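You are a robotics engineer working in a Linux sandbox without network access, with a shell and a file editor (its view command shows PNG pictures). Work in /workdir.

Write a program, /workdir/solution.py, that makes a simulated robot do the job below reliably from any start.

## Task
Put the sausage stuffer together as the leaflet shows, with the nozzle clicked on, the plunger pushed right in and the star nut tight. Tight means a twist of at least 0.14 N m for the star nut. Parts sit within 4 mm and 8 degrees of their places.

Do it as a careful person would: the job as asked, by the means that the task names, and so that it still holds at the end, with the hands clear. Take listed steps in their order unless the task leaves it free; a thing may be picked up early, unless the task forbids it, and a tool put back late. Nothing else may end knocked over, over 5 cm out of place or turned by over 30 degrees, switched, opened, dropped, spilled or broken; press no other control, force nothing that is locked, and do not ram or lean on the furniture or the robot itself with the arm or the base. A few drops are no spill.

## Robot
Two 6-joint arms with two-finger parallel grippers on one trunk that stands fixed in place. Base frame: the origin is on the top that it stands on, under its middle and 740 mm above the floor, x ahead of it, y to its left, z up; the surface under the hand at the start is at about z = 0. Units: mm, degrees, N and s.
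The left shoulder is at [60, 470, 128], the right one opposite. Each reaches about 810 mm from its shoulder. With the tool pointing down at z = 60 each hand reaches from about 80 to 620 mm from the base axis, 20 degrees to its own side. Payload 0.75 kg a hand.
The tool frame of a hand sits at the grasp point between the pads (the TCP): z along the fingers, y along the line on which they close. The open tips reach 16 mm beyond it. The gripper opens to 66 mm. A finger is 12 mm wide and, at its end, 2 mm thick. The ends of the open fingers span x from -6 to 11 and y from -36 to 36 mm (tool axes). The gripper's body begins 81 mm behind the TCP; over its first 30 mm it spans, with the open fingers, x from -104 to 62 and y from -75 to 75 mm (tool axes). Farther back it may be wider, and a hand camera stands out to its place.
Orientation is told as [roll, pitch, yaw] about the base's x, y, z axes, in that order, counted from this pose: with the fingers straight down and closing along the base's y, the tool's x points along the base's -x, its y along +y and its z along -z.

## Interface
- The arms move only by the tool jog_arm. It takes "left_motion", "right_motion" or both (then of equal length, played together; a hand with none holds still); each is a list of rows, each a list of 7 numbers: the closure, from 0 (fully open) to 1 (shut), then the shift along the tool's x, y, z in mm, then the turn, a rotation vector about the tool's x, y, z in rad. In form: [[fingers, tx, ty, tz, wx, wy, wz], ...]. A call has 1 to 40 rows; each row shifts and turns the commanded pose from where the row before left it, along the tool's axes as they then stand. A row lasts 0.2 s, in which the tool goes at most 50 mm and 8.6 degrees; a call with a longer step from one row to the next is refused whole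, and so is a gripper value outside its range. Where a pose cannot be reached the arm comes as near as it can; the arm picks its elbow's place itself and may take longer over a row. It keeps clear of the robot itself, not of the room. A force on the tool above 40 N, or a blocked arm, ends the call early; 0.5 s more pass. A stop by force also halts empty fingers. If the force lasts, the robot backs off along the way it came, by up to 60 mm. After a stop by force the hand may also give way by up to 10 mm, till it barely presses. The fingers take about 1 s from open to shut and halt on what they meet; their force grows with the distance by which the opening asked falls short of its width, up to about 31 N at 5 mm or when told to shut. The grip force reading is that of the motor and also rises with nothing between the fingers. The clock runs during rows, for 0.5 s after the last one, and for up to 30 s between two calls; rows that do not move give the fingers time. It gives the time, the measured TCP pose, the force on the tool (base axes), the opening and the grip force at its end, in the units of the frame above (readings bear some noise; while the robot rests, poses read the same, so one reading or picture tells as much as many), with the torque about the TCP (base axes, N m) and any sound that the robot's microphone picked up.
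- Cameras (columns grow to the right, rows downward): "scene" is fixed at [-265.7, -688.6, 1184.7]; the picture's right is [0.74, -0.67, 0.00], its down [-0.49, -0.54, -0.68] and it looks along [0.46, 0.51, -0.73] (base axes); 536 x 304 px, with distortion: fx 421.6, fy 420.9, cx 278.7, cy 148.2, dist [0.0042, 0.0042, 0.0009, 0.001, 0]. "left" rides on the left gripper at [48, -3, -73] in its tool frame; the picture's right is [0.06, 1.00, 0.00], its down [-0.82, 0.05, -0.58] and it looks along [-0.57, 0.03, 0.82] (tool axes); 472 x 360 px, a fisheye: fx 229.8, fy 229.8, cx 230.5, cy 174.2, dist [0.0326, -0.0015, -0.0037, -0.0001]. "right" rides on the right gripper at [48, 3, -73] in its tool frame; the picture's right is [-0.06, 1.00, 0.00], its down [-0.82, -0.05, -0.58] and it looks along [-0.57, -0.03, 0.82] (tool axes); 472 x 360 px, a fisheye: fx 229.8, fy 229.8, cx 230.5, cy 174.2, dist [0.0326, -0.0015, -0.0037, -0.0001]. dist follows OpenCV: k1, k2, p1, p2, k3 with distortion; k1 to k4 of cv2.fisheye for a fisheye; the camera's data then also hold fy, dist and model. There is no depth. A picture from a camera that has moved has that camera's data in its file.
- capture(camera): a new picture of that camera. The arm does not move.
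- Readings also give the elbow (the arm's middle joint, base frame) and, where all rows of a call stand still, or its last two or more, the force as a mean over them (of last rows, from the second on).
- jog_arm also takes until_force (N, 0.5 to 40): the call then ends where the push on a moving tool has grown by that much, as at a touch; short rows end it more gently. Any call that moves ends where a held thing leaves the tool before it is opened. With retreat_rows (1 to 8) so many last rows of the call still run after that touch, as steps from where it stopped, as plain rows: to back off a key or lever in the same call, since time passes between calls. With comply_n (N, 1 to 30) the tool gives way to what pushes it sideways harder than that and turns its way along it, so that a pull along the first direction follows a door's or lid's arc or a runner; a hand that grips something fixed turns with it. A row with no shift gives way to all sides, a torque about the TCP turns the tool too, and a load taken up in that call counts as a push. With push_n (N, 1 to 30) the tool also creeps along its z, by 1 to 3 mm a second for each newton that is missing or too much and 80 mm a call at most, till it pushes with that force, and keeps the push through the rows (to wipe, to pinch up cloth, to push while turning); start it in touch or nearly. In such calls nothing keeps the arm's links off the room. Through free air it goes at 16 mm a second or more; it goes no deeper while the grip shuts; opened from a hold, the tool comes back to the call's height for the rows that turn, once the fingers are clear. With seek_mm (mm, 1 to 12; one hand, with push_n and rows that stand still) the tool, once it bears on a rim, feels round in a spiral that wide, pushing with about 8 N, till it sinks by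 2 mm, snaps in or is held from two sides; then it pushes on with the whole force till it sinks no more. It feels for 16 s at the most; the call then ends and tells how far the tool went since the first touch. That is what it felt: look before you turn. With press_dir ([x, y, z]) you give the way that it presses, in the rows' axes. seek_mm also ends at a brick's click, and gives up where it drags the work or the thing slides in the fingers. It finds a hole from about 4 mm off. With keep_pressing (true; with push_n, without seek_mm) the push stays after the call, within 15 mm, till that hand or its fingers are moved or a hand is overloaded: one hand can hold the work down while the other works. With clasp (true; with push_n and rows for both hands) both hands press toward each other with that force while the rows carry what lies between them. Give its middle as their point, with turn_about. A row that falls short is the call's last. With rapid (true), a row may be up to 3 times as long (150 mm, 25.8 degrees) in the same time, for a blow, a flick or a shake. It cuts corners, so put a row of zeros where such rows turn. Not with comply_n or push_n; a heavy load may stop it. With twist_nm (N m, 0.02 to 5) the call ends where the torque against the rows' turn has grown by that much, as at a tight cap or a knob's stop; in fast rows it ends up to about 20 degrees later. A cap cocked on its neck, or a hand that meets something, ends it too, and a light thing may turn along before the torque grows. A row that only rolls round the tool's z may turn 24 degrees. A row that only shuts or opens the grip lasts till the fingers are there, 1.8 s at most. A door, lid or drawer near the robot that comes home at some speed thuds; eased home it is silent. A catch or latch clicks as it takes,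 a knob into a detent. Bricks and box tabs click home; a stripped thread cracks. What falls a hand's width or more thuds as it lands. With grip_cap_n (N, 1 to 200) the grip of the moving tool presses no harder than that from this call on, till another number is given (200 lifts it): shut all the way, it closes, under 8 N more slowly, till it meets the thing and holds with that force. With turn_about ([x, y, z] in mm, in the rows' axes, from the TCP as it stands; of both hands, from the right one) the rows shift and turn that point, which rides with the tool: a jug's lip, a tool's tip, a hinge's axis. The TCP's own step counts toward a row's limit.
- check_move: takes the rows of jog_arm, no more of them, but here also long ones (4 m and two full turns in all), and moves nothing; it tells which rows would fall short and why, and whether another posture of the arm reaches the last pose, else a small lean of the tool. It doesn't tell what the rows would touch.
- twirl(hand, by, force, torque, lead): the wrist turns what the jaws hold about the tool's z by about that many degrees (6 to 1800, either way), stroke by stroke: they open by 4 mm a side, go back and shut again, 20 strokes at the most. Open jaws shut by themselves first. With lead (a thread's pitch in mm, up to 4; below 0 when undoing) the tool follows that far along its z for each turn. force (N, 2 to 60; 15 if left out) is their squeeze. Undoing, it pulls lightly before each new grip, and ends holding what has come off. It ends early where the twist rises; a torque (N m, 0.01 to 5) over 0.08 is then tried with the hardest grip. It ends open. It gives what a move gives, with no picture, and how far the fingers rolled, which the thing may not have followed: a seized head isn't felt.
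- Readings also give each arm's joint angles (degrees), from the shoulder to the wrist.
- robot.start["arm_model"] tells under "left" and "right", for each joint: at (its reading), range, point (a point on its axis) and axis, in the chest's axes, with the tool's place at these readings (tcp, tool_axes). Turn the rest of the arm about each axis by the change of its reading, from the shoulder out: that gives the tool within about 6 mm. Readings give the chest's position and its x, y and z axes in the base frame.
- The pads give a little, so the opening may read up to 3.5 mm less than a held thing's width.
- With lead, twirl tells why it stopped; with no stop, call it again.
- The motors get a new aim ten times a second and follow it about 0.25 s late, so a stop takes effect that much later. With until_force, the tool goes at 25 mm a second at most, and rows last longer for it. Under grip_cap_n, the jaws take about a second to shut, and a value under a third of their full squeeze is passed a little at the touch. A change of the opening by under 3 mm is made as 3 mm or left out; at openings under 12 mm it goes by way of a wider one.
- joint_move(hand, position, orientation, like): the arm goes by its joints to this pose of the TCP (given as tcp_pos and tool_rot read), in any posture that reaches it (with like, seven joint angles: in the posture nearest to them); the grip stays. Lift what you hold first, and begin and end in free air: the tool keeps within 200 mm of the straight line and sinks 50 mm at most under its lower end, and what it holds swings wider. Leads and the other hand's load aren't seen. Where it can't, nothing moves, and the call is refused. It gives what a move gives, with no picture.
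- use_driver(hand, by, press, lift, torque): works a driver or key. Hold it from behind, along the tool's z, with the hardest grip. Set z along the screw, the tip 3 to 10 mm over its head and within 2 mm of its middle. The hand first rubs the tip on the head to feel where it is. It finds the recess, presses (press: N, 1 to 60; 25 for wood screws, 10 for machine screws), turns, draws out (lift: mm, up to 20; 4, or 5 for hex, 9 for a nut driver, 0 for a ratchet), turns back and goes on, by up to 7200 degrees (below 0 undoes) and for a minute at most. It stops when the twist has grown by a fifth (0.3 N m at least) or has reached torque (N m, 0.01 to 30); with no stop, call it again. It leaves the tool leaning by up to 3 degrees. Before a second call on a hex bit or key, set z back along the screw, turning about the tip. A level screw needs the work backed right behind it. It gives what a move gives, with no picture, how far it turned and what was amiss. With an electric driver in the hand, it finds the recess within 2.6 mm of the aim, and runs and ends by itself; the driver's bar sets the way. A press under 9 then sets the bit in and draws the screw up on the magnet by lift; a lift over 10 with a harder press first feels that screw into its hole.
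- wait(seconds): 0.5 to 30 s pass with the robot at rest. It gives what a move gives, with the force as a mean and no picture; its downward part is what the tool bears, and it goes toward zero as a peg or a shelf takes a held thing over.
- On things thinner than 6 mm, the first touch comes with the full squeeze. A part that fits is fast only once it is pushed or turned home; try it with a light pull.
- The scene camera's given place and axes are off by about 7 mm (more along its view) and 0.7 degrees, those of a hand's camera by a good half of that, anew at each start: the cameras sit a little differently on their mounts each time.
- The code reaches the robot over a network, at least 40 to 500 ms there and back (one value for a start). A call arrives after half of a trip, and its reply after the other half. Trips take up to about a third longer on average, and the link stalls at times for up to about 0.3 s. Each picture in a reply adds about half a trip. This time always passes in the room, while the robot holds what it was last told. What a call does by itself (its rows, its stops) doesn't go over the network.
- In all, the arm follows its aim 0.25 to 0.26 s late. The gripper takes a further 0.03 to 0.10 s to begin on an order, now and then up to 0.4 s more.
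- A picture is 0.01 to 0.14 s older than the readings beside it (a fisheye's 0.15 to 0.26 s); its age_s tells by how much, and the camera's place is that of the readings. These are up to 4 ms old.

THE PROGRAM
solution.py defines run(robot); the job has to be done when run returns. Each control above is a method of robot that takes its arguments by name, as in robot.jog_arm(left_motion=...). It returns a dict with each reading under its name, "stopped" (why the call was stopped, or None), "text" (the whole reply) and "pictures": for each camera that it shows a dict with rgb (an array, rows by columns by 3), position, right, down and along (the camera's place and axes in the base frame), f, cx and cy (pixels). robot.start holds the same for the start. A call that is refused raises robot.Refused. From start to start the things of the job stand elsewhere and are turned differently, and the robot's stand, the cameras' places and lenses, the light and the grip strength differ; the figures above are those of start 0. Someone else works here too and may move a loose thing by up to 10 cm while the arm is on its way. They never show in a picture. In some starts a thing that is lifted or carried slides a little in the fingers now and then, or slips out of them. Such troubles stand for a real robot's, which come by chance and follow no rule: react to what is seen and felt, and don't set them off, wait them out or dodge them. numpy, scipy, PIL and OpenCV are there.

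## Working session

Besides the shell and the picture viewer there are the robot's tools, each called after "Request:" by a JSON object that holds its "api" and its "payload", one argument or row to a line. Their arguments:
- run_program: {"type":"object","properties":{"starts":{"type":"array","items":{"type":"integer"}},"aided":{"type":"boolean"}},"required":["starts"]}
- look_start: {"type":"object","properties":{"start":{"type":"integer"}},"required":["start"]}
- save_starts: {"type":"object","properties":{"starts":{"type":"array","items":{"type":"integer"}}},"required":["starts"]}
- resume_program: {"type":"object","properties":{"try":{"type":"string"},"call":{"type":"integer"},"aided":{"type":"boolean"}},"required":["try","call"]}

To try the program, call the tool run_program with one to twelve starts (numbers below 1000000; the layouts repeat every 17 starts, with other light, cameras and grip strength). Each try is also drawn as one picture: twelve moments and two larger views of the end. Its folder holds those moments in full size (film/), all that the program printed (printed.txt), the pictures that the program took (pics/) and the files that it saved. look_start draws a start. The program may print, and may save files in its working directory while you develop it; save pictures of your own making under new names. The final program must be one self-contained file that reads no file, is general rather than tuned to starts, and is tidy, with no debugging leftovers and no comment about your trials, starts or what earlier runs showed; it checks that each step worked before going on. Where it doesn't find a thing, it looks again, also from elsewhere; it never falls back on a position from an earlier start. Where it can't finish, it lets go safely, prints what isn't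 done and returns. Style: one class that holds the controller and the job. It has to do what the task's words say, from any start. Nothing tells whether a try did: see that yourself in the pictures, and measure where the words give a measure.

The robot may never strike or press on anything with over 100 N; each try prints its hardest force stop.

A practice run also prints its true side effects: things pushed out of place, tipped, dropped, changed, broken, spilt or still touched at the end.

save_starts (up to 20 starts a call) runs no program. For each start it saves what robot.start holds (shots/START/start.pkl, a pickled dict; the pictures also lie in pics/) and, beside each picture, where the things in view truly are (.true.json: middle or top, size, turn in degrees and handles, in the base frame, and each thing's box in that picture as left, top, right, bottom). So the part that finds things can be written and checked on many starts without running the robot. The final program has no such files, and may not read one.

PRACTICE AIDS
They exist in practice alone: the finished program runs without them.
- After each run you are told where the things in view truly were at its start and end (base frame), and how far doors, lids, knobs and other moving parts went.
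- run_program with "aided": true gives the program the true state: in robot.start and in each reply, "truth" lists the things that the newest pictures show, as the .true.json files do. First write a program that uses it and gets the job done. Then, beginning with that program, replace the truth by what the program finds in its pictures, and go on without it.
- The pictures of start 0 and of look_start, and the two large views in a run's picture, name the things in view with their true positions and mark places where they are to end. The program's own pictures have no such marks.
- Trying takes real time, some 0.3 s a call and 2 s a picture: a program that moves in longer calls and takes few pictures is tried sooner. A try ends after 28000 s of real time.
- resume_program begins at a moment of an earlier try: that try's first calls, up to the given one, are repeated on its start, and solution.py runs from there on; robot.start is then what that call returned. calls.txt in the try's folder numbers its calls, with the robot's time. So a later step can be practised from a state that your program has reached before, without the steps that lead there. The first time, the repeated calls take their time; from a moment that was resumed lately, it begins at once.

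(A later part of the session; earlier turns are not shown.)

```bash
cd /workdir && cat src/d_arm.py src/e_motion.py src/f_look.py
```

```text
# ---------------------------------------------------------------- the arms

SIDE = {"left": 1, "right": -1}
OTHER = {"left": "right", "right": "left"}
SHOULDER = {"left": np.array([60.0, 470, 128]), "right": np.array([60.0, -470, 128])}
LINKS = (((0, 0, 0), Z), ((0, 0, 0), Y), ((60, 0, 300), Y), ((0, 0, 200), Z), ((0, 0, 100), Y), ((0, 0, 199.7), Z))
JOINT_RANGE = np.array([[-60, -60, 22, -120, 12, -165], [79, 66, 143, 120, 122, 165]])
JOINT_PLAY = np.array([0.12, 0.55, 0.28, 0.12, 0.12, 0.12])    # how far friction holds a joint behind its aim
STIFFNESS = np.array([1300, 4500, 4500, 1000, 2700, 170])    # N mm for each degree behind the aim
OPENING = 66.0
SWING = 40.0    # how far the hand turns to either side in a stroke on the nut
ATTEMPTS = 7
TIP = np.array([4.0, 0.0, 16.0])    # the middle of the fingers' ends, in tool axes
# The calibration's numbers: each arm's joint offsets and camera mount, then the base's pose.
UNCALIBRATED = np.diag(np.r_[np.tile(np.r_[np.radians([1.5, 0.7, 0.8, 2.5, 2, 2]) ** 2, np.diag(spread(0.7, 0.35))], 2),
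                             np.diag(spread((300, 300, 0.5), (0.1, 0.1, 30)))])
WOBBLE = spread(0.7, 0.2)    # what the calibration leaves unexplained in a camera's pose
LOOKOUTS = (("right", (220, -90)), ("right", (460, -270)), ("left", (470, 340)), ("left", (230, 400)), ("left", (180, 180)))
HAND_CAMERA = shift(48, 0, -73) @ turn(Y, -35)


def chain(hand, joints):
    """The tool's pose at these joint angles, and the twist (per rad) of each joint."""
    pose, twists = frame(origin=SHOULDER[hand]), []
    for (offset, axis), value in zip(LINKS, joints):
        axis = -SIDE[hand] * axis if axis[2] else axis
        pose = pose @ shift(*offset) @ turn(axis, value)
        axis = pose[:3, :3] @ axis
        twists.append(np.r_[np.cross(pose[:3, 3], axis), axis])
    return pose, np.array(twists).T


def joints_for(hand, pose):
    """The joint angles, elbow up, that bring the tool to this pose or as near as they can."""
    upper, fore, crank = np.hypot(60, 300), 300.0, np.arctan2(60, 300)
    wrist = apply(pose, (0, 0, -199.7)) - SHOULDER[hand]
    bend = np.arccos(np.clip((wrist @ wrist - upper ** 2 - fore ** 2) / (2 * upper * fore), -1, 1))
    lean = np.arctan2(np.hypot(*wrist[:2]), wrist[2]) - np.arctan2(fore * np.sin(bend), upper + fore * np.cos(bend))
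    waist = np.arctan2(wrist[1], wrist[0])
    rest = (turn(Z, np.degrees(waist)) @ turn(Y, np.degrees(lean + bend)))[:3, :3].T @ pose[:3, :3]
    sign = -SIDE[hand]
    return np.degrees([sign * waist, lean - crank, bend + crank, sign * np.arctan2(rest[1, 2], rest[0, 2]),
                       np.arccos(np.clip(rest[2, 2], -1, 1)), sign * np.arctan2(rest[2, 1], -rest[2, 0])])


def raised(hand, pose, height):
    """The pose lifted to at least this height, and drawn in as far as the arm's reach asks for."""
    inward, pose = unit((SHOULDER[hand] - pose[:3, 3]) * (1, 1, 0)), shift(z=max(0, height - pose[2, 3])) @ pose
    for _ in range(40):
        if joints_for(hand, pose)[2] > JOINT_RANGE[0, 2] + 2:
            break
        pose = shift(*5 * inward) @ pose
    return pose


def finger_shapes(tool, width):
    return [(FINGERS[side], tool @ shift(y=side * width / 2)) for side in (1, -1)]


def hand_shapes(tool, width):
    return finger_shapes(tool, width) + [(WRIST, tool)]


def upright(origin, yaw=0.0, lean=0.0):
    """A tool pose with the fingers down, facing `yaw`, and leaning them that way by `lean`."""
    return frame(origin=origin) @ turn(Z, yaw) @ turn(Y, 180 - lean)


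def holding(spot, yaw, lean, depth):
    """The tool's pose on a part that it takes at this x, with the fingertips so far below the part's middle."""
    beyond = (depth - 4.5 * abs(np.sin(np.radians(lean)))) / np.cos(np.radians(lean))
    return upright((spot, 0, 0), yaw, lean) @ shift(-TIP[0], 0, beyond - TIP[2])


def looking_at(target, distance, yaw, slant, roll=0.0):
    """The tool pose whose camera sees the target from that far, `slant` off the vertical."""
    return upright(target, yaw, slant) @ turn(Z, roll) @ shift(z=-distance) @ inv(HAND_CAMERA)


# ---------------------------------------------------------------- the controller and the job

class Setback(Exception):
    """Something went wrong that another attempt may mend."""


class Assembler:
    """Drives both arms, keeps track of the things on the table and does the job."""

    def __init__(self, robot):
        self.robot = robot
        self.reading = robot.start
        self.arms = {hand: Record(closure=0.0, lag=np.zeros(6), offsets=np.zeros(6), seats=[], mount=np.eye(4),
                                  bias=np.eye(4), load=None, grip=None, source=None, touching=False, way_out=None)
                     for hand in SIDE}
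        self.sightings = []
        self.doubt = UNCALIBRATED
        self.places = {}
        self.clicked = False
        self.chance = np.random.default_rng(0)    # varies the viewpoints, so that a second search sees something new
        self.wood = np.zeros(TABLE.shape[:2], np.float32)

    # ------------------------------------------------------------ moving

    def joints(self, hand):
        rotation = Rotation.from_euler("xyz", self.reading[hand + "_tool_rot"], degrees=True).as_matrix()
        return joints_for(hand, frame(rotation, self.reading[hand + "_tcp_pos"]) @ turn(Y, 180))

    def tool(self, hand):
        """Where the tool truly is, as far as the calibration knows."""
        arm = self.arms[hand]
        return arm.bias @ chain(hand, self.joints(hand) + arm.offsets)[0]

    def joints_at(self, hand, pose):
        """What the joints read when the tool truly is at this pose."""
        arm = self.arms[hand]
        return joints_for(hand, inv(arm.bias) @ pose) - arm.offsets

    def strain(self, hand, pose):
        """How ill a tool pose suits the arm: near a joint's limit or full stretch it moves less well."""
        joints = joints_for(hand, pose) - self.arms[hand].offsets
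        room = min((joints - JOINT_RANGE[0]).min(), (JOINT_RANGE[1] - joints).min())
        return np.inf if room < 3 else (max(0, 12 - room) / 8) ** 2 + (max(0, 70 - joints[2]) / 22) ** 2

    def drive(self, hand, aims):
        """Aims the joints at each of these angles in turn, one row each."""
        arm, start = self.arms[hand], self.joints(hand)
        poses = [chain(hand, aim)[0] for aim in (start + arm.lag, *aims)]
        rows = [[arm.closure, *map(float, untwist(inv(first) @ second))] for first, second in zip(poses, poses[1:])]
        for first in range(0, len(rows), 40):
            self.reading = self.robot.jog_arm(**{hand + "_motion": rows[first:first + 40]})
            self.clicked |= "heard: snap" in self.reading["text"]
            if self.reading["stopped"]:
                break
        stopped = self.reading["stopped"]
        if "out of reach" in self.reading["text"] and abs(aims[-1] - self.joints(hand)).max() > 4:
            stopped = f"the {hand} arm falls short"
        arm.lag = np.zeros(6) if stopped else aims[-1] - self.joints(hand)
        if stopped:
            raise Setback(stopped)
        if not arm.touching:    # in free air, any lag beyond the play is sag, which stays made up for
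            arm.lag = np.clip(arm.lag, -JOINT_PLAY, JOINT_PLAY)

    def glide(self, hand, goal, straight=True, speed=30.0, point=(0, 0, 0)):
        """One eased move at up to `speed` mm a row, with the friction taken up; a point of the tool goes straight."""
        arm, here, pivot = self.arms[hand], self.tool(hand), shift(*point)
        start, end = self.joints(hand), self.joints_at(hand, goal)

        def path(shares):
            if straight:
                return np.array([self.joints_at(hand, between(here @ pivot, goal @ pivot, share) @ inv(pivot)) for share in shares])
            return start + np.outer(shares, end - start)

        poses = [chain(hand, joints)[0] for joints in path(np.linspace(0, 1, 7))]
        steps = np.array([untwist(inv(first) @ second) for first, second in zip(poses, poses[1:])])
        rows = 9.5 * max(np.linalg.norm(steps[:, :3], axis=1).max() / speed,
                         np.linalg.norm(steps[:, 3:], axis=1).max() / np.radians(min(7.0, speed / 3)))
        aims = path(0.5 - 0.5 * np.cos(np.linspace(0, np.pi, int(rows) + 2)))
        lag, lags = arm.lag, []
        for step in np.diff(aims, axis=0):
            wanted = np.where(abs(step) > 0.03, np.sign(step) * JOINT_PLAY, np.clip(lag, -JOINT_PLAY, JOINT_PLAY))
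            lag = lag + np.clip(wanted - lag, -1.5, 1.5)
            lags.append(lag)
        self.drive(hand, aims[1:] + lags)

    def settle(self, hand, goal, point=(0, 0, 0), within=(1.0, 1.0), tries=10, spare=0.6):
        """Nudges the joints till a point of the tool is at its goal, within so many mm level and in height.

        The shoulder, which sticks the most, is left alone unless it is off by over `spare` degrees.
        """
        arm = self.arms[hand]
        for _ in range(tries):
            here, joints = self.tool(hand), self.joints(hand)
            miss = apply(goal, point) - apply(here, point)
            twisted = untwist(goal @ inv(here))[3:]
            if np.hypot(*miss[:2]) < within[0] and abs(miss[2]) < within[1] and np.degrees(np.linalg.norm(twisted)) < 1.2:
                return True
            weights = np.r_[1, 1, within[0] / within[1], 60, 60, 60]
            effect = adjoint(shift(*-apply(here, point))) @ chain(hand, joints)[1] * weights[:, None]
            step = np.degrees(np.linalg.lstsq(effect, np.r_[miss, twisted] * weights, rcond=1e-4)[0])
            if abs(step[1]) < spare:
                step = np.degrees(np.linalg.lstsq(effect * [1, 0, 1, 1, 1, 1], np.r_[miss, twisted] * weights, rcond=1e-4)[0])
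            step = np.clip(step, -3, 3)
            lag = np.clip(arm.lag, -JOINT_PLAY, JOINT_PLAY)
            self.drive(hand, [joints + 0.85 * step + np.where(abs(step) > 0.04, 0.4 * lag + 0.6 * np.sign(step) * JOINT_PLAY, lag)])
        return False

    def press(self, hand, pose, point, force):
        """Aims the tool at a pose, and beyond it by as much as makes a point of it push with this force."""
        joints = self.joints_at(hand, pose)
        effect = adjoint(shift(*-apply(pose, point))) @ chain(hand, joints)[1]
        start, end = self.joints(hand) + self.arms[hand].lag, joints + force @ effect[:3] / STIFFNESS
        self.drive(hand, np.linspace(start, end, int(abs(end - start).max() / 0.7) + 3)[1:])

    def sink(self, hand, point, height, limit=6.0, sideways=(0, 0, 0)):
        """Lowers a point of the tool by the shoulder alone, which keeps it on an almost plumb line.

        Tells whether it got down to the height before it bore on something with about `limit` N.
        """
        arm, here = self.arms[hand], self.tool(hand)
        effect = adjoint(shift(*-apply(here, point))) @ chain(hand, self.joints(hand))[1]
        aim = self.joints(hand) + sideways @ effect[:3] / STIFFNESS
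        aim[1] = self.joints(hand)[1] + np.clip(arm.lag[1], 0, JOINT_PLAY[1])
        reach, arm.touching, free_lag = -effect[2, 1], True, JOINT_PLAY[1] + 0.7
        while apply(self.tool(hand), point)[2] > height + 0.3:
            before = self.joints(hand)[1]
            aim[1] += np.degrees(np.clip(apply(self.tool(hand), point)[2] - height, 1.5, 3) / reach)
            self.drive(hand, [aim])
            self.note("  sink", apply(self.tool(hand), point) - apply(here, point), arm.lag[1], self.reading[hand + "_force"])
            if self.joints(hand)[1] > before + 0.1:
                free_lag = min(free_lag, max(arm.lag[1], JOINT_PLAY[1]))
            if arm.lag[1] > free_lag + limit * reach / STIFFNESS[1]:
                return False
        return True

    def clearance(self, hand, pose, width, but=None, floor=REST_HEIGHT):
        """How far the hand at this pose, opened so wide, and its load stay from the floor, the things and the other hand."""
        arm, other = self.arms[hand], OTHER[hand]
        own = hand_shapes(pose, width) + ([(SHAPES[arm.load], pose @ arm.grip)] if arm.load else [])
        others = [*self.hiders(but), *self.loads(hand), *self.fingers_of(other), (WRIST, self.tool(other)), (TRUNK, np.eye(4))]
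        lowest = min(apply(place, np.concatenate(body.corners))[:, 2].min() for body, place in own)
        return min(lowest - floor, apart(own, others))

    def travel(self, hand, goal):
        """Goes to a pose in free air, over the top of whatever is in the way."""
        arm = self.arms[hand]
        arm.bias, arm.touching = np.eye(4), False
        here, width, routes = self.tool(hand), self.reading[hand + "_grip_width"], []
        for height in (0, 140, 180, 220, 260, 300):
            ends = [raised(hand, pose, height) for pose in (here, goal)]
            clear = min(self.clearance(hand, chain(hand, joints + arm.offsets)[0], width)
                        for joints in np.linspace(*[self.joints_at(hand, end) for end in ends], 14))
            routes.append((min(clear, 20), -height, ends))
            if clear >= 20:
                break
        for stop, straight in zip((*max(routes, key=lambda route: route[:2])[2], goal), (True, False, True)):
            step = untwist(inv(self.tool(hand)) @ stop)
            if np.linalg.norm(step[:3]) > 8 or np.linalg.norm(step[3:]) > 0.05:
                self.glide(hand, stop, straight, 25.0 if arm.load else 40.0)

    def park(self, hand):
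        self.travel(hand, upright((300, SIDE[hand] * 440, 260)))

    # ------------------------------------------------------------ looking

    def hiders(self, but=None):
        """The things that stand in known places, as (shape, pose) pairs."""
        return [(SHAPES[name], pose) for name, pose in self.places.items() if name != but]

    def loads(self, but=None):
        """What the hands hold, as (shape, pose) pairs."""
        return [(SHAPES[arm.load], self.tool(hand) @ arm.grip) for hand, arm in self.arms.items() if arm.load and hand != but]

    def fingers_of(self, hand):
        return finger_shapes(self.tool(hand), self.reading[hand + "_grip_width"])

    def camera_model(self, view):
        """The camera's pose by the calibration, and how the calibration's numbers move it."""
        arm = self.arms[view.hand]
        tool, twists = chain(view.hand, view.joints + arm.offsets)
        seat = twist(np.median(arm.seats, axis=0)) if arm.seats else np.eye(4)
        pose = tool @ inv(seat) @ view.on_hand @ arm.mount
        effect = np.zeros((6, 30))
        first = 0 if view.hand == "left" else 12
        effect[:, first:first + 12] = np.c_[adjoint(inv(pose)) @ twists, np.eye(6)]
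        effect[:, 24:] = -adjoint(inv(pose) @ self.places.get("base", np.eye(4)))
        return pose, effect

    def calibrate(self):
        """Fits the joints' offsets, the cameras' mounts and the base's pose to all sightings of the base."""
        prior = np.linalg.inv(UNCALIBRATED)
        for round_ in range(4):
            base = self.places["base"]
            level = shift(*base[:2, 3], BASE_HEIGHT) @ turn(Z, heading(base[:, 0]))
            state = np.r_[np.concatenate([np.r_[np.radians(arm.offsets), untwist(arm.mount)] for arm in self.arms.values()]),
                          untwist(inv(level) @ base)]
            information, pull = prior.copy(), -prior @ state
            for view in self.sightings:
                pose, effect = self.camera_model(view)
                miss = untwist(inv(pose) @ base @ view.from_base)
                weight = view.certainty / (1 + (round_ > 0) * miss @ view.certainty @ miss / 20)
                information, pull = information + effect.T @ weight @ effect, pull + effect.T @ weight @ miss
            step = np.linalg.solve(information, pull)
            for arm, part in zip(self.arms.values(), step[:24].reshape(2, 12)):
                arm.offsets, arm.mount = arm.offsets + np.degrees(part[:6]), arm.mount @ twist(part[6:])
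            self.places["base"] = base @ twist(step[24:])
        self.doubt = np.linalg.inv(information)

    def snap(self, hand):
        """A picture from a hand at rest, with its camera's pose by the calibration.

        Where the fingertips show in a hand's first pictures tells how its camera is seated.
        """
        arm = self.arms[hand]
        self.reading, arm.bias = self.robot.wait(seconds=0.5), np.eye(4)
        view = make_view(self.robot.capture(camera=hand)["pictures"][hand])
        view.hand, view.joints = hand, self.joints(hand)
        view.on_hand = inv(chain(hand, view.joints)[0]) @ view.read
        if len(arm.seats) < 7 and not arm.load:
            own = Record(**vars(view), pose=view.on_hand, slack=np.zeros((6, 6)))
            found = match(fingertips(self.reading[hand + "_grip_width"]), np.eye(4), [own], [], spread(4, 0.2))
            self.note("fingers", found.support, dd(found.pose))
            arm.seats += [untwist(found.pose)] * int(found.support > 0.7)
        view.pose, effect = self.camera_model(view)
        view.slack = effect @ self.doubt @ effect.T + WOBBLE
        for body, pose in self.fingers_of(hand) + self.fingers_of(OTHER[hand]) + [(GRIPPER_BODY, self.tool(OTHER[hand]))]:
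            block_out(view, body, pose, 4)
        return view

    def sight_base(self, view, learn=True):
        """Corrects a view's pose by the base's edges in it, and tells whether they were found."""
        base, slack = self.places["base"], view.slack
        carry = adjoint(inv(base) @ view.pose)
        view.slack = np.zeros((6, 6))
        found = match(SHAPES["base"], base, [view], self.hiders("base") + self.loads(), carry @ slack @ carry.T * 2)
        view.slack = slack
        self.note('base', view, found)
        if found.support < 0.5 or found.weight < 40:
            return False
        information = carry.T @ found.information @ carry
        view.from_base = inv(found.pose) @ view.pose
        view.certainty = np.linalg.inv(np.eye(6) + information @ WOBBLE) @ information
        view.slack = np.linalg.inv(information + np.linalg.inv(slack)) + spread(0.1, 0.03)
        if learn:
            self.sightings.append(Record(**{key: vars(view)[key] for key in ("hand", "joints", "on_hand", "from_base", "certainty")}))
            self.calibrate()
        view.pose = self.places["base"] @ view.from_base
        return True

    def aim_at(self, hand, target, distance, yaw=None, slant=30.0, roll=0.0):
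        """Goes to the reachable, clear pose that comes nearest to the wanted view of a point."""
        target = np.array(target, float)
        yaw = heading(target - SHOULDER[hand]) if yaw is None else yaw
        options = sorted(itertools.product(range(-180, 180, 15), range(0, 71, 10), (1.0, 1.1, 1.2, 1.35, 1.5, 1.8)),
                         key=lambda o: abs(o[0]) / 40 + abs(o[1] - slant) / 20 + (o[2] - 1) * 5)
        wrist = inv(self.tool(OTHER[hand]))
        for swing, lean, farther in options:
            pose = looking_at(target, distance * farther, yaw + swing, lean, roll)
            in_sight = not hidden(WRIST, (wrist @ pose @ HAND_CAMERA)[:3, 3], apply(wrist, [target]), 0.0)[0]
            if self.strain(hand, pose) < 4 and in_sight and self.clearance(hand, pose, OPENING) > 25:
                self.note("aim", swing, lean, distance * farther)
                return self.travel(hand, pose)
        raise Setback("there is no way to look at a place")

    def look(self, hand, *aim, **more):
        """Goes to see a point (as for `aim_at`), and takes a picture."""
        self.aim_at(hand, *aim, **more)
        view = self.snap(hand)
        if "base" in self.places:
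            self.sight_base(view)
        return view

    def find_base(self):
        """Finds the base and the leaflet, and calibrates each arm by looking at the base from many sides."""
        views = []
        for hand in SIDE:
            self.park(hand)
        for hand, spot, yaw in (("left", (430, 60), -25), ("right", (430, 0), 25), ("left", (450, 220), 0), ("right", (450, -160), 0)):
            view = self.look(hand, (*spot, 0), 370, yaw, 30)
            found = search("base", [BASE_HEIGHT], [view], [])
            if found and found.support > 0.6 and found.weight > 100:
                self.places["base"] = found.pose
                view.slack = WOBBLE
                self.sight_base(view)
                break
            self.park(hand)
        else:
            raise Setback("the base was not found")
        for hand in (hand, OTHER[hand]):
            for along, distance, swing, slant, roll in ((0, 330, 0, 40, 0), (40, 280, -45, 30, 0), (70, 240, 40, 35, 15), (90, 220, 0, 15, -20),
                                                        (60, 240, 10, 55, 20), (70, 220, -25, 45, -25), (50, 250, 60, 20, 0)):
                target = apply(self.places["base"], (-SIDE[hand] * along, -10, 40))
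                views.append(self.look(hand, target, distance, heading(target - SHOULDER[hand]) + SIDE[hand] * (swing + 20), slant, roll))
            self.park(hand)
        for pose in candidates(views, "leaflet", 0, self.hiders(), 1):
            self.places["leaflet"] = pose
```

```bash
cd /workdir && cat src/g_hand.py
```

```text
    def survey(self):
        """Looks over the table for all parts, so that the hands keep clear of them."""
        views = []
        for hand, spot in LOOKOUTS:
            self.park(OTHER[hand])
            views.append(self.look(hand, (*spot, 0), 330, slant=20))
        for name, part in PARTS.items():
            found = search(name, part.heights, views, self.hiders())
            if found:
                self.places[name] = found.pose
                self.note(name, found.pose[:3, 3], heading(found.pose[:, 0]), found.support)

    def locate(self, name):
        """Searches for a loose part, first where it was last, till it shows in the middle of a picture."""
        hint, heights = self.places.pop(name, None), PARTS[name].heights
        lookouts = [(hand, spot + self.chance.uniform(-70, 70, 2)) for hand, spot in 2 * LOOKOUTS]
        if hint is not None:
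            lookouts.sort(key=lambda lookout: np.linalg.norm(lookout[1] - hint[:2, 3]))
            heights += (hint[2, 3],) * int(hint[2, 3] > heights[-1] + 10)
        for count in range(2 * len(lookouts)):
            if hint is None and not lookouts:
                break
            hand, spot = lookouts.pop(0) if hint is None else ("left" if hint[1, 3] > 0 else "right", hint[:2, 3])
            way = np.r_[spot, 0] - SHOULDER[hand]
            if hint is not None and PARTS[name].sides == 1:    # a long part fits between the fingers lengthwise
                way = hint[:3, 0] * np.sign(hint[:3, 0] @ way)
            self.park(OTHER[hand])
            view = self.look(hand, (*spot, 0), 300, heading(way) + min(count, 3) * self.chance.uniform(-10, 10), 15)
            found = search(name, heights, [view], self.hiders())
            hint = found.pose if found else None
            if found: self.note("located", view, found, name)  # self.note(
            if found and np.linalg.norm(hint[:2, 3] - spot) < 40:
                self.places[name], self.wood = hint, top_view([view], "wood", 4, [])
                return
        raise Setback(f"the {name} was not found")

    def orient(self, *hands):
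        """Measures these hands against the base, and what they hold against them. Gives the views."""
        views = []
        for hand in hands:
            view = self.snap(hand)
            model = view.pose
            view.slack = view.slack + spread(1.5, 0.4)
            if self.sight_base(view, learn=False):
                self.arms[hand].bias = view.pose @ inv(model)
                self.note("bias", dd(inv(self.tool(hand)) @ self.arms[hand].bias @ self.tool(hand)))
            views.append(view)
        if self.arms[hands[0]].load:
            self.gauge(hands[0], views)
        return views

    def measure(self, name, views, doubt):
        """Measures a part that stands near its known place, and tells whether it was there."""
        found = match(SHAPES[name], self.places[name], views, self.hiders(name) + self.loads(), doubt)
        self.note("part", views, found, name, dd(inv(self.seat(name)) @ found.pose))
        if found.support > 0.5 and found.weight > 15:
            self.places[name] = found.pose
        return found.support > 0.5 and found.weight > 15

    # ------------------------------------------------------------ taking and holding

    def fingers(self, hand, width):
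        """Opens or shuts the grip to this width."""
        arm = self.arms[hand]
        arm.closure = 1 - width / OPENING
        self.reading = self.robot.jog_arm(**{hand + "_motion": [[arm.closure, 0, 0, 0, 0, 0, 0]] * 3})

    def holds(self, name, hand, goals=()):
        """The tool's poses on a part with which a hand can bring it to these poses, the best first."""
        part, options = PARTS[name], []
        facings = [part.facing] if goals or part.sides > 1 else [0, 180]
        for spot, facing, lean in itertools.product(part.spots, facings, range(-10, 41, 5)):
            hold = holding(spot, facing, lean, part.depth)
            cost = abs(spot - part.spots[0]) / 30 + ((lean - part.lean) / 15) ** 2
            options.append(Record(hold=hold, cost=cost + max((self.strain(hand, goal @ hold) for goal in goals), default=0)))
        return sorted((option for option in options if option.cost < np.inf), key=lambda option: option.cost)

    def grips(self, name, hand, place, holds, rolls=(0,)):
        """The ways in which a hand reaches a part at this place with these holds, the best first.

        `take` is the tool's pose on the lying part; it differs from `hold` by a turn that the part's symmetry allows.
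        """
        part, plans = PARTS[name], []
        for option, roll, side in itertools.product(holds, rolls, range(part.sides)):
            take = turn(Z, 360 * side / part.sides) @ turn(X, roll) @ option.hold
            cost = option.cost + (roll / (15 if part.round else 4)) ** 2 + max(self.strain(hand, shift(z=z) @ place @ take) for z in (0, 60))
            if cost < np.inf:
                plans.append(Record(cost=cost, hold=option.hold, take=take, tool=place @ take))
        return sorted(plans, key=lambda plan: plan.cost)

    def first_clear(self, name, hand, plans, least, later=()):
        """The first of these grips that leaves the hand so many mm of room, and more toward the `later` things; or None."""
        gape = PARTS[name].gape
        return next((plan for plan in plans if apart(hand_shapes(plan.tool, gape), later) > least + 12
                     and self.clearance(hand, plan.tool, gape, name, -least - 4) > least), None)

    def plan_grip(self, name, hand, holds, later=()):
        """The best way to take a part from where it lies with one of these holds, or None."""
        part, place = PARTS[name], self.places[name]
        plans = self.grips(name, hand, place, holds, range(-30, 31, 5) if part.round else range(-20, 21, 5))
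        feet = [TIP + (x, side * y, 0) for x in (-8, 0, 8) for y in np.linspace(part.width / 2 + 4, part.gape / 2 + 6, 3) for side in (1, -1)]
        for plan in plans if place[2, 3] - part.depth < 16 else ():
            plan.cost += 20 * plan_at(self.wood, apply(plan.tool, feet)).mean()
        plans = sorted(plans, key=lambda plan: plan.cost)[:80]
        return self.first_clear(name, hand, plans[:30], 6, later) or self.first_clear(name, hand, plans, -4, later)

    def spot(self, name, hand, doubt):
        """Measures a lying part again from where the hand stands, and makes sure that it shows no better elsewhere."""
        view, hiders = self.snap(hand), self.hiders(name)
        found = recognise(name, self.places[name], view, hiders, doubt)
        self.note("spot", view, found, name)
        rival = PARTS[name].sides == 1 and found.support < 0.8 and search(name, [found.pose[2, 3]], [view], hiders)
        outdone = rival and rival.support > found.support + 0.08 and np.linalg.norm((rival.pose - found.pose)[:3, 3]) > 10
        if outdone or found.weight < 12 or found.support + 0.4 * found.likeness < 0.82:
            raise Setback(f"the {name} has moved")
        self.places[name] = found.pose

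    def pick(self, name, hand, plan, holds):
        """Takes a part and lifts it. The plan is made anew, with one of these holds, once the hand has seen it closely."""
        part, arm = PARTS[name], self.arms[hand]
        self.note("plan", plan.cost, dd(plan.hold), dd(plan.take))
        self.park(OTHER[hand])
        self.fingers(hand, OPENING)
        self.travel(hand, raised(hand, plan.tool, self.places[name][2, 3] + 85))
        self.spot(name, hand, spread((6, 5, 5), (0.1 if part.round else 3, 2, 3)))
        plan = self.plan_grip(name, hand, holds) or plan
        self.note("replan", plan.cost, dd(plan.hold), dd(plan.take))
        self.fingers(hand, part.gape)
        up = unit(Z - plan.tool[2, 1] * plan.tool[:3, 1])    # midway between the fingers
        for height in (38, 4):
            goal = shift(*height * up) @ self.places[name] @ plan.take
            self.glide(hand, goal, speed=15)
            self.settle(hand, goal, TIP, (1.0, 1.5))
            self.spot(name, hand, spread(2, (0.1 if part.round else 1.5, 1, 1.5)))
        arm.touching = True
        self.settle(hand, self.places[name] @ plan.take, TIP, (1.2, 0.8), tries=6)
        self.fingers(hand, 0)
        self.note("shut", self.reading[hand + "_grip_width"], self.reading[hand + "_finger_force"], dd(inv(self.places[name] @ plan.take) @ self.tool(hand)))
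        if abs(self.reading[hand + "_grip_width"] - part.width) > 5:
            raise Setback(f"the {name} is not between the fingers")
        arm.load, arm.grip = name, inv(self.tool(hand)) @ self.places.pop(name) @ plan.take @ inv(plan.hold)
        arm.grip[1, 3], arm.touching, arm.source = 0, False, self.tool(hand) @ arm.grip
        self.glide(hand, shift(z=60) @ self.tool(hand), speed=15)
        self.gauge(hand, [self.snap(hand)])

    def gripping(self, hand):
        return abs(self.reading[hand + "_grip_width"] - PARTS[self.arms[hand].load].width) < 5

    def gauge(self, hand, views):
        """Measures how the held part sits in the fingers."""
        arm = self.arms[hand]
        part, pose = PARTS[arm.load], self.tool(hand) @ arm.grip
        if not self.gripping(hand):
            raise Setback(f"the {arm.load} has slipped out")
        if len(views) == 1:
            views[0].slack = np.zeros((6, 6))
        slip = spread((2.5, 1, 2.5), (0.1 if part.round else 1, 3, 1 if part.sides == 1 else 6))
        found = match(SHAPES[arm.load], pose, views, self.hiders(), slip)
        self.note("gauge", views, found, arm.load, self.reading[hand + "_grip_width"], dd(inv(pose) @ found.pose))
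        if found.support < 0.7:
            farther = match(SHAPES[arm.load], pose, views, self.hiders(), 9 * slip)
            self.note("gauge9", views, farther, arm.load, self.reading[hand + "_grip_width"], dd(inv(pose) @ farther.pose))
            found = farther if farther.support > found.support + 0.06 else found
        if found.support < 0.45:
            raise Setback(f"the {arm.load} does not show in the fingers")
        arm.grip = inv(self.tool(hand)) @ found.pose

    def held(self, hand, seat):
        """The held part's pose in the axes of a seat."""
        return inv(seat) @ self.tool(hand) @ self.arms[hand].grip

    def bring(self, hand, goal, point=(0, 0, 0), within=(0.7, 1.5)):
        """Brings a point of the held part to where it is in this pose."""
        grip = self.arms[hand].grip
        if np.linalg.norm(apply(self.held(hand, goal), point) - point) > 5:
            self.glide(hand, goal @ inv(grip), speed=10)
        self.settle(hand, goal @ inv(grip), apply(grip, point), within)
        self.note("bring", dd(self.held(hand, goal)), apply(self.held(hand, goal), point) - point, self.reading[hand + "_force"])

    def release(self, hand, width=None):
        """Lets go of the held part and draws the hand up from it."""
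        arm, here = self.arms[hand], self.tool(hand)
        name, arm.load = arm.load, None
        self.places[name] = here @ arm.grip
        self.press(hand, here, TIP, np.zeros(3))
        self.fingers(hand, width or PARTS[name].gape)
        self.withdraw(hand)

    def withdraw(self, hand):
        """Draws a hand straight up into free air, where it opens if it is empty."""
        arm, here = self.arms[hand], self.tool(hand)
        arm.touching, arm.way_out = False, None
        self.glide(hand, raised(hand, here, min(here[2, 3] + 70, 170)), speed=12)
        if not arm.load:
            self.fingers(hand, OPENING)

    def bare_poses(self, name, hands):
        """Poses for a part on the bare table, with their margins: between the arms for two hands, else on the hand's own side."""
        part, views, poses = PARTS[name], [], []
        middle = np.array([290, 320 * np.mean([SIDE[hand] for hand in hands]), 0])
        for hand, ahead in zip(hands, (-40, 40)):
            self.park(OTHER[hand])
            views.append(self.look(hand, middle + ahead * X, 380, slant=20))
        bare = cv2.morphologyEx(np.uint8(top_view(views, "table", 0, self.hiders(name)) > 0.4), cv2.MORPH_CLOSE, np.ones((3, 3)))
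        room = cv2.distanceTransform(bare, cv2.DIST_L2, 3) * CELL
        for x, y in middle[:2] + list(itertools.product(range(-165, 166, 15), range(-150, 151, 15))):
            for yaw in range(0, 360 // part.sides, 15) if plan_at(room, (x, y))[0] > 30 else ():
                pose = shift(x, y, -SHAPES[name].skin[:, 2].min()) @ turn(Z, yaw)
                poses.append((pose, min(plan_at(room, apply(pose, SHAPES[name].skin[::3])).min(), plan_at(room, (x, y))[0] - 25)))
        return [(pose, margin) for pose, margin in poses if margin > 5]

    def free_spot(self, name, giver, gives, taker, takes, later=()):
        """The giver's grip on a part at a free spot, where the taker can have it with one of its holds."""
        poses, options = self.bare_poses(name, (giver, taker)), []
        for k in self.chance.permutation(len(poses))[:2400 // PARTS[name].sides]:
            pose, margin = poses[k]
            given = self.grips(name, giver, pose, gives)
            taken = given and self.grips(name, taker, pose, takes)
            if taken:
                options.append((40 / margin + given[0].cost + taken[0].cost, given[:15], taken[:15]))
        for least in (9, 0):
            for _, given, taken in sorted(options, key=lambda option: option[0])[:120]:
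                plan = self.first_clear(name, giver, given, least)
                if plan and self.first_clear(name, taker, taken, least, later):
                    self.note("relay", _, least, dd(plan.tool @ inv(plan.hold)), dd(plan.hold))
                    return plan
        raise Setback(f"there is no room to lay the {name} down")

    def fetch(self, name, hand, goals):
        """Gets a part into a hand, so that it can bring it to these poses; if need be, the other hand passes it on."""
        arm, other, holds = self.arms[hand], OTHER[hand], self.holds(name, hand, goals)
        if not holds:
            raise Setback(f"the place of the {name} is out of reach")
        if arm.load:
            self.park(other)
            self.gauge(hand, [self.snap(hand)])
            if max(self.strain(hand, goal @ inv(arm.grip)) for goal in goals) < np.inf:
                return
            self.put_back(hand)
        for _ in range(3):
            if not self.arms[other].load:
                self.locate(name)
                plan = self.plan_grip(name, hand, holds)
                if plan and (plan.cost < holds[0].cost + 10 or not self.plan_grip(name, other, self.holds(name, other))):
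                    return self.pick(name, hand, plan, holds)
            self.pass_on(name, other, hand, holds)
        raise Setback(f"the {name} cannot be passed on")

    def pass_on(self, name, hand, taker, holds, later=()):
        """Lays a part on a free spot of the table, where the taker can have it with one of these holds."""
        arm = self.arms[hand]
        if arm.load:
            plans = [Record(hold=inv(arm.grip), cost=0.0)]
        else:
            plans = filter(None, (self.plan_grip(name, hand, [option]) for option in self.holds(name, hand)))
            plans = sorted(plans, key=lambda plan: plan.cost)[:10]
        if not plans:
            raise Setback(f"the {name} lies out of reach")
        spot = self.free_spot(name, hand, plans, taker, holds[:8], later)
        if not arm.load:
            plan = next(plan for plan in plans if plan.hold is spot.hold)
            self.pick(name, hand, plan, [plan])
        self.lay_down(hand, spot.tool @ inv(spot.hold))

    def put_back(self, hand):
        """Lays the held part where it was taken from; one that came off the base goes to a free spot."""
        arm = self.arms[hand]
        if arm.source[2, 3] < BORE_Z - 10 and self.strain(hand, arm.source @ inv(arm.grip)) < np.inf:
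            self.lay_down(hand, arm.source)
        else:
            self.pass_on(arm.load, hand, hand, self.holds(arm.load, hand))

    def lay_down(self, hand, pose):
        """Lays the held part on the table in this pose."""
        arm = self.arms[hand]
        self.park(OTHER[hand])
        self.travel(hand, shift(z=65) @ pose @ inv(arm.grip))
        self.orient(hand)
        self.bring(hand, shift(z=45) @ pose, within=(3, 4))
        self.bring(hand, shift(z=7) @ pose, within=(3, 3))
        self.sink(hand, arm.grip[:3, 3], pose[2, 3] - 2, 2)
        self.note("laid", dd(self.held(hand, pose)))
        self.release(hand)
```

```bash
cd /workdir && cat src/h_job.py
```

```text
    # ------------------------------------------------------------ the job

    def seat(self, name):
        """Where a part belongs; the lever's place goes with the plunger's pin."""
        base = self.places["base"]
        if name == "lever":
            return base @ lever_seat(apply(inv(base) @ self.places["plunger"], PIN))
        return base @ SEATS[name]

    def check(self, name, views, doubt, mm=3.0, degrees=4.0):
        """Measures a part and makes sure that it sits in its place."""
        if not self.measure(name, views, doubt):
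            raise Setback(f"the {name} does not show in its place")
        miss = inv(self.seat(name)) @ self.places[name]
        axes = {"barrel": [X], "nozzle": [X], "nut": [Z]}.get(name, [X, Z])
        if np.linalg.norm(miss[:3, 3]) > mm or max(angle(miss[:3, :3] @ axis, axis) for axis in axes) > degrees:
            raise Setback(f"the {name} does not sit in its place")

    def fit_barrel(self):
        """Lowers the barrel with the front cradle between its collar and its shoulder."""
        hand, seat = "left", self.seat("barrel")
        arm, neck = self.arms[hand], (-57, 0, 0)
        self.fetch("barrel", hand, [seat, shift(z=60) @ seat])
        seat = self.seat("barrel")
        self.travel(hand, seat @ shift(5, 0, 72) @ inv(arm.grip))
        self.orient(hand)
        self.bring(hand, seat @ shift(5, 0, 55), within=(1.5, 3))
        self.bring(hand, seat @ shift(2, 0, 31), neck)
        self.orient(hand)
        arm.touching = True
        # The shoulder feels along the cradle till the collar is past its top, then leaves it to clear the slot's floor.
        self.glide(hand, seat @ shift(-2, 0, 30) @ inv(arm.grip), speed=5)
        self.note("down", dd(self.held(hand, seat)), self.reading[hand + "_force"])
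        self.sink(hand, apply(arm.grip, neck), seat[2, 3] + 21, 3, -2 * seat[:3, 0])
        self.orient(hand)
        self.note("down", dd(self.held(hand, seat)), self.reading[hand + "_force"])
        if apply(self.held(hand, seat), neck)[2] > 23:
            raise Setback("the barrel's collar rests on the cradle")
        for height in (19.5, 6):
            self.glide(hand, seat @ shift(1.2, 0, height) @ inv(arm.grip), speed=5)
            self.note("down", dd(self.held(hand, seat)), self.reading[hand + "_force"])
        for side in (-1, 1, -1):
            self.sink(hand, arm.grip[:3, 3], seat[2, 3] - 3, 3, 1.5 * side * seat[:3, 0])
            self.orient(hand)
            self.note("down", dd(self.held(hand, seat)), self.reading[hand + "_force"])
            if apply(self.held(hand, seat), neck)[2] < 2.2:
                self.release(hand)
                return self.check("barrel", self.orient(hand), spread(2, (0.1, 1.5, 1)), degrees=2.0)
        raise Setback("the barrel jams in the cradles")

    def fit_nozzle(self):
        """Pushes the nozzle on the barrel's outlet, harder and harder, till it clicks."""
        hand, seat = "left", self.seat("nozzle")
        arm, mouth = self.arms[hand], (42.5, 0, 0)
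        self.fetch("nozzle", hand, [seat, seat @ shift(-30, 0, 30)])
        seat = self.seat("nozzle")
        self.travel(hand, seat @ shift(-45, 0, 25) @ inv(arm.grip))
        self.orient(hand)
        self.bring(hand, seat @ shift(-26, 0, 0), mouth, (1, 1))
        self.orient(hand)
        self.bring(hand, seat @ shift(-19, 0, 0), mouth, (0.9, 0.9))
        arm.way_out, self.clicked = -35 * seat[:3, 0], False
        for depth in (16, 13, 10, 7):
            self.settle(hand, seat @ shift(-depth) @ inv(arm.grip), apply(arm.grip, mouth), (0.8, 0.8), tries=3, spare=np.inf)
            arm.touching = True
            self.note("enter", depth, dd(self.held(hand, seat)), self.reading[hand + "_force"])
        for force in (7, 11, 15, 18, 21, 24, 27, 30):
            depth, clicked = self.held(hand, seat)[0, 3], self.clicked
            self.press(hand, seat @ shift(min(depth + 2, 0)) @ inv(arm.grip), apply(arm.grip, mouth), force * seat[:3, 0] - force / 10 * Z)
            self.note("push", force, dd(self.held(hand, seat)), self.reading[hand + "_force"])
            if clicked or force >= 11 and self.held(hand, seat)[0, 3] < -10:
                break
        if not self.clicked:
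            raise Setback("the nozzle does not click on")
        self.release(hand)

    def check_nozzle(self):
        seat = self.seat("nozzle")
        view = self.look("left", apply(seat, (45, 0, 0)), 190, heading(seat[:, 0]) + 50, 30)
        self.check("barrel", [view], spread(1.5, (0.1, 0.7, 0.7)), 4.0)
        self.check("nozzle", [view], spread(2.5, (0.1, 1.5, 1.5)), 3.5, 6.0)

    def fit_plunger(self):
        """Lays the plunger's rod in the guide and slides its head into the barrel, watched by the other hand."""
        hand, watcher, seat = "right", "left", self.seat("plunger")
        arm, head, entry = self.arms[hand], (-108, 0, 0), shift(133, 0, 0.2)
        self.fetch("plunger", hand, [seat @ entry @ shift(z=50), seat @ entry @ shift(-55)])
        self.mark("plungerheld")
        seat = self.seat("plunger")
        entry = seat @ entry
        self.travel(hand, entry @ shift(z=65) @ inv(arm.grip))
        self.orient(hand)
        self.bring(hand, entry @ shift(z=45), within=(1.5, 3))
        self.aim_at(watcher, apply(entry, (-100, 0, 0)), 210, heading(seat[:, 0]) + 70, 45)
        self.orient(hand, watcher)
        self.bring(hand, entry @ shift(z=18), (-68, 0, 0))
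        self.sink(hand, apply(arm.grip, (-68, 0, 0)), seat[2, 3] + 4, 3)
        arm.touching = False
        for _ in range(2):
            self.bring(hand, entry @ shift(*head) @ turn(Y, -1.5) @ inv(shift(*head)), head, (1.0, 1.0))
            self.orient(hand, watcher)
        # The head enters with the shoulder at rest, whose friction would make it jump.
        for depth in (2, 5, 8, 11, 14):
            self.settle(hand, entry @ shift(-depth) @ inv(arm.grip), apply(arm.grip, head), (0.8, 0.8), tries=3, spare=np.inf)
            arm.touching = depth > 4
            self.note("enter", depth, dd(self.held(hand, entry)), apply(self.held(hand, entry), head) - head, self.reading[hand + "_force"])
        for depth in (20, 29, 40):
            arm.way_out = seat[:3, 0] * depth
            self.glide(hand, entry @ shift(-depth) @ inv(arm.grip), speed=5)
            self.note("slide", depth, dd(self.held(hand, entry)), self.reading[hand + "_force"])
            if self.held(hand, entry)[0, 3] > 7 - depth:
                break
        self.orient(hand, watcher)
        self.note("in", dd(self.held(hand, entry)), self.reading[hand + "_force"])
        arm.way_out = -seat[:3, 0] * self.held(hand, entry)[0, 3]
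        if self.held(hand, entry)[0, 3] > -28:
            raise Setback("the plunger's head catches on the barrel")
        self.release(hand)

    def push_plunger(self):
        """Pushes the plunger right in, with the fingers against the end of its rod."""
        hand, seat = "right", self.seat("plunger")
        arm, pusher = self.arms[hand], upright((108, 0, -6), 180, 22) @ shift(1.3, 0, -16)
        out = (inv(seat) @ self.places["plunger"])[0, 3]
        if out < 1.6:
            return
        self.park("left")
        self.travel(hand, seat @ shift(out + 15, 0, 45) @ pusher)
        self.measure("plunger", self.orient(hand), spread((6, 0.5, 0.5), (1.5, 0.3, 0.3)))
        out = max((inv(seat) @ self.places["plunger"])[0, 3], 1)
        self.fingers(hand, 6)
        self.glide(hand, seat @ shift(out + 10) @ pusher, speed=12)
        self.settle(hand, seat @ shift(out + 10) @ pusher, TIP, (1.5, 1.5))
        for depth in np.linspace(out, 1, int(out / 25) + 2):
            self.glide(hand, seat @ shift(depth) @ pusher, speed=8)
            self.places["plunger"] = seat @ shift(depth)
            self.note("shove", depth, dd(inv(seat) @ self.tool(hand) @ inv(pusher)), self.reading[hand + "_force"])
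        arm.touching = True
        for force in (4, 8):
            self.press(hand, seat @ shift(-1) @ pusher, TIP, -force * seat[:3, 0])
            self.note("shove", force, dd(inv(seat) @ self.tool(hand) @ inv(pusher)), self.reading[hand + "_force"])
        self.press(hand, self.tool(hand), TIP, np.zeros(3))
        arm.touching = False
        self.glide(hand, seat @ shift(15) @ pusher, speed=10)
        self.glide(hand, seat @ shift(15, 0, 45) @ pusher, speed=15)
        self.fingers(hand, OPENING)
        self.check("plunger", self.orient(hand), spread((6, 0.5, 0.5), (1.5, 0.3, 0.3)), 2.5, 6.0)

    def onto_stud(self, hand, seat, mouth):
        """Lines the mouth of the held part's hole up over the stud, by the cameras of both hands, and sinks it on.

        A part that lands on the stud's tip slides outward, so the aim lies a little inward.
        """
        arm, tip = self.arms[hand], apply(self.places["base"], STUD)
        axes = turn(Z, heading(tip - SHOULDER[hand]))[:3, :3]
        for aside in ((-0.6, 0, 0), (-0.6, 0, 0), (-1.8, 0, 0), (-0.6, 1.3, 0), (-0.6, -1.3, 0), (0.7, 0, 0)):
            aim = tip + axes @ aside
            hover = shift(*aim - apply(seat, mouth)) @ seat
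            for height, within in ((10, (1, 2)), (4, (0.4, 1.5)), (4, (0.3, 1.5)), (4, (0.3, 1.5))):
                self.bring(hand, shift(z=height) @ hover, mouth, within)
                self.orient(hand, OTHER[hand])
                miss = apply(self.tool(hand) @ arm.grip, mouth) - aim
                self.note("over", miss)
                if np.hypot(*miss[:2]) < 0.7 and 1 < miss[2] < 7:
                    break
            ends = []
            for force in (0, 2.5, -2.5, 0):    # on the stud, it does not yield to a push from either side
                self.sink(hand, apply(arm.grip, mouth), tip[2] - 7, 2, force * axes[:, 1])
                ends.append(apply(self.tool(hand) @ arm.grip, mouth))
                self.note("wig", force, ends[-1] - tip)
            self.orient(hand, OTHER[hand])
            miss = apply(self.tool(hand) @ arm.grip, mouth) - tip
            self.note("on", miss)
            if miss[2] < -3 and np.hypot(*miss[:2]) < 3 and np.hypot(*(ends[2] - ends[1])[:2]) < 2.5:
                return
            arm.touching = False
            self.glide(hand, shift(z=12) @ self.tool(hand), speed=8)
        raise Setback(f"the {arm.load} does not go on the stud")

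    def fit_lever(self):
        """Sinks the lever's hole on the stud, then its slot on the plunger's pin."""
        goals = [shift(z=height) @ self.seat("lever") for height in (0, 50)]
        hand = "right" if any(option.cost < 1.5 for option in self.holds("lever", "right", goals)) else "left"
        arm, watcher, stud = self.arms[hand], OTHER[hand], apply(self.places["base"], STUD)
        self.fetch("lever", hand, goals)
        self.mark("leverheld")
        seat = self.seat("lever")
        self.travel(hand, shift(z=65) @ seat @ inv(arm.grip))
        self.orient(hand)
        self.bring(hand, shift(z=40) @ seat, HOLE, (1.5, 3))
        self.aim_at(watcher, stud, 190, slant=50)
        self.orient(hand, watcher)
        self.onto_stud(hand, seat @ turn(Y, -2), HOLE)
        self.sink(hand, arm.grip[:3, 3], seat[2, 3] + 1, 3)
        self.orient(hand, watcher)
        self.note("down", dd(self.held(hand, seat)), self.reading[hand + "_force"])
        if self.held(hand, seat)[2, 3] > 8:
            raise Setback("the lever does not go down on the pin")
        self.release(hand, 34)
        views = self.orient(hand, watcher)
        self.check("lever", views, spread((1.5, 2, 4), (3, 3, 1.5)), 3.5)
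        self.measure("plunger", views, spread((3, 0.5, 0.5), (1.5, 0.3, 0.3)))

    def nut_plan(self):
        """The hand that is nearer to the stud, the nut's seat as it faces that hand, and the ends of a stroke."""
        middle = self.seat("nut")[:3, 3]
        hand = min(SIDE, key=lambda hand: np.linalg.norm(middle - SHOULDER[hand]))
        seat = shift(*middle) @ turn(Z, heading(middle - SHOULDER[hand]))
        return hand, seat, [shift(z=15) @ seat @ turn(Z, side * SWING) for side in (1, -1)]

    def clear_nut(self):
        """Gets the nut to the side of the hand that is to turn it, before the other parts bar the way."""
        hand, _, ends = self.nut_plan()
        holds = self.holds("nut", hand, ends)
        later = [(SHAPES[name], self.places["base"] @ SEATS[name]) for name in ("nozzle", "plunger", "lever")]
        for _ in range(4):
            carrier = next((side for side in SIDE if self.arms[side].load), None)
            if not carrier:
                self.locate("nut")
                if SIDE[hand] * self.places["nut"][1, 3] > 140 and self.plan_grip("nut", hand, holds, later):
                    return
                carrier = hand if self.plan_grip("nut", hand, self.holds("nut", hand)) else OTHER[hand]
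            self.pass_on("nut", carrier, hand, *((holds, later) if carrier == hand else (self.holds("nut", hand),)))
        raise Setback("the nut finds no place to wait")

    def start_nut(self):
        """Sinks the nut on the stud and gives it a first turn."""
        hand, seat, ends = self.nut_plan()
        arm, watcher, stud = self.arms[hand], OTHER[hand], apply(self.places["base"], STUD)
        self.fetch("nut", hand, ends)
        self.mark("nutheld")
        seat = seat @ turn(Z, -20 * SIDE[hand])
        self.travel(hand, shift(z=60) @ seat @ inv(arm.grip))
        self.orient(hand)
        self.bring(hand, shift(z=35) @ seat, HUB, (1.5, 3))
        self.aim_at(watcher, stud, 190, heading(-seat[:, 0]) - 35 * SIDE[hand], 60)
        self.orient(hand, watcher)
        self.onto_stud(hand, seat, HUB)
        self.glide(hand, frame(ends[1][:3, :3], (self.tool(hand) @ arm.grip)[:3, 3]) @ inv(arm.grip), speed=15, point=arm.grip[:3, 3])
        self.release(hand, 44)
        self.check("nut", self.orient(hand, watcher), spread((2, 2, 3), (2, 2, 20)), 11.0, 8.0)

    def tighten_nut(self):
        """Turns the nut down stroke by stroke, till its twist is well beyond what the arm's own friction shows."""
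        hand, seat, ends = self.nut_plan()
        arm, hold = self.arms[hand], self.holds("nut", hand, ends)[0].hold

        def tool_at(swing):
            return frame(seat[:3, :3], self.places["nut"][:3, 3]) @ turn(Z, swing) @ hold

        def swing_to(swing):
            self.glide(hand, tool_at(swing), speed=21, point=inv(hold)[:3, 3])
            return self.reading[hand + "_torque"][2]

        self.park(OTHER[hand])
        self.travel(hand, shift(z=45) @ tool_at(SWING))
        self.spot("nut", hand, spread(3, (0.3, 0.3, 20)))
        swing_to(SWING)
        idle, twists = swing_to(-SWING), [0.0]
        for stroke in range(50):
            self.fingers(hand, 44)
            arm.touching = False
            swing_to(SWING)
            if stroke % 3 == 0:
                self.spot("nut", hand, spread(1.5, (0.3, 0.3, 20)))
            self.settle(hand, tool_at(SWING), TIP, (1.5, 2), tries=5)
            self.fingers(hand, 0)
            arm.touching = True
            down = self.places["nut"][2, 3] < seat[2, 3] + 2.5
            twists.append(0.0)
            for swing in np.linspace(SWING, -SWING, 9 if down else 2)[1:]:
                twists[-1] = max(twists[-1], swing_to(swing) - idle)
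                if twists[-1] > FIRM:
                    break
            self.note("stroke", stroke, twists[-1], idle, self.places["nut"][2, 3] - seat[2, 3], self.reading[hand + "_grip_width"])
            if down and min(twists[-2:]) > TIGHT + 0.06:
                break
        self.fingers(hand, 44)
        self.withdraw(hand)
        if twists[-1] < TIGHT:
            raise Setback("the nut does not come tight")
        self.check("nut", self.orient(hand), spread(2, (1, 1, 20)), 4.0)

    def run(self):
        steps = ((self.find_base, "finding the base"), (self.survey, "finding the parts"),
                 (self.fit_barrel, "seating the barrel"), (self.clear_nut, "moving the nut aside"),
                 (self.fit_nozzle, "clicking the nozzle on"), (self.check_nozzle, "checking the nozzle"),
                 (self.fit_plunger, "putting the plunger in"), (self.push_plunger, "pushing the plunger right in"),
                 (self.fit_lever, "putting the lever on"), (self.push_plunger, "checking the plunger"),
                 (self.start_nut, "starting the nut"), (self.tighten_nut, "tightening the nut"))
        for index, (step, what) in enumerate(steps):
            if index < getattr(self, "done", 0): continue  # self.note(
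            if not self.attempt(step, what):
                print("Not done:", ", ".join(what for _, what in steps[index:]))
                break
            self.done = index + 1  # self.note(
            self.mark(step.__name__ + "2" * (index == 9))
        else:
            print("The stuffer is put together.")
        self.attempt(self.finish, "clearing the hands")

    def attempt(self, step, what):
        """Does a step, again after each setback, and tells whether it worked in the end."""
        for count in range(ATTEMPTS):
            try:
                if count:
                    self.recover()
                if count and count % 2 == 0:    # a fresh grip may do better
                    self.empty_hands()
                step()
                return True
            except (Setback, self.robot.Refused) as setback:
                print(f"Setback while {what}: {setback}")
        return False

    def recover(self):
        """Takes stock of what the hands still hold, and brings them out into free air."""
        for hand, arm in self.arms.items():
            if arm.load and not self.gripping(hand):
                self.places[arm.load], arm.load = self.tool(hand) @ arm.grip, None
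            if not arm.load:
                self.fingers(hand, min(max(self.reading[hand + "_grip_width"] + 12, 40), OPENING))
            elif arm.way_out is not None:
                self.glide(hand, shift(*arm.way_out) @ self.tool(hand), speed=5)
            self.withdraw(hand)

    def empty_hands(self):
        for hand, arm in self.arms.items():
            if arm.load:
                self.put_back(hand)

    def finish(self):
        """Lays down whatever is still held and parks both hands."""
        if any(arm.load or arm.touching for arm in self.arms.values()):
            self.recover()
            self.empty_hands()
        for hand in SIDE:
            self.park(hand)


def run(robot):
    Assembler(robot).run()
```

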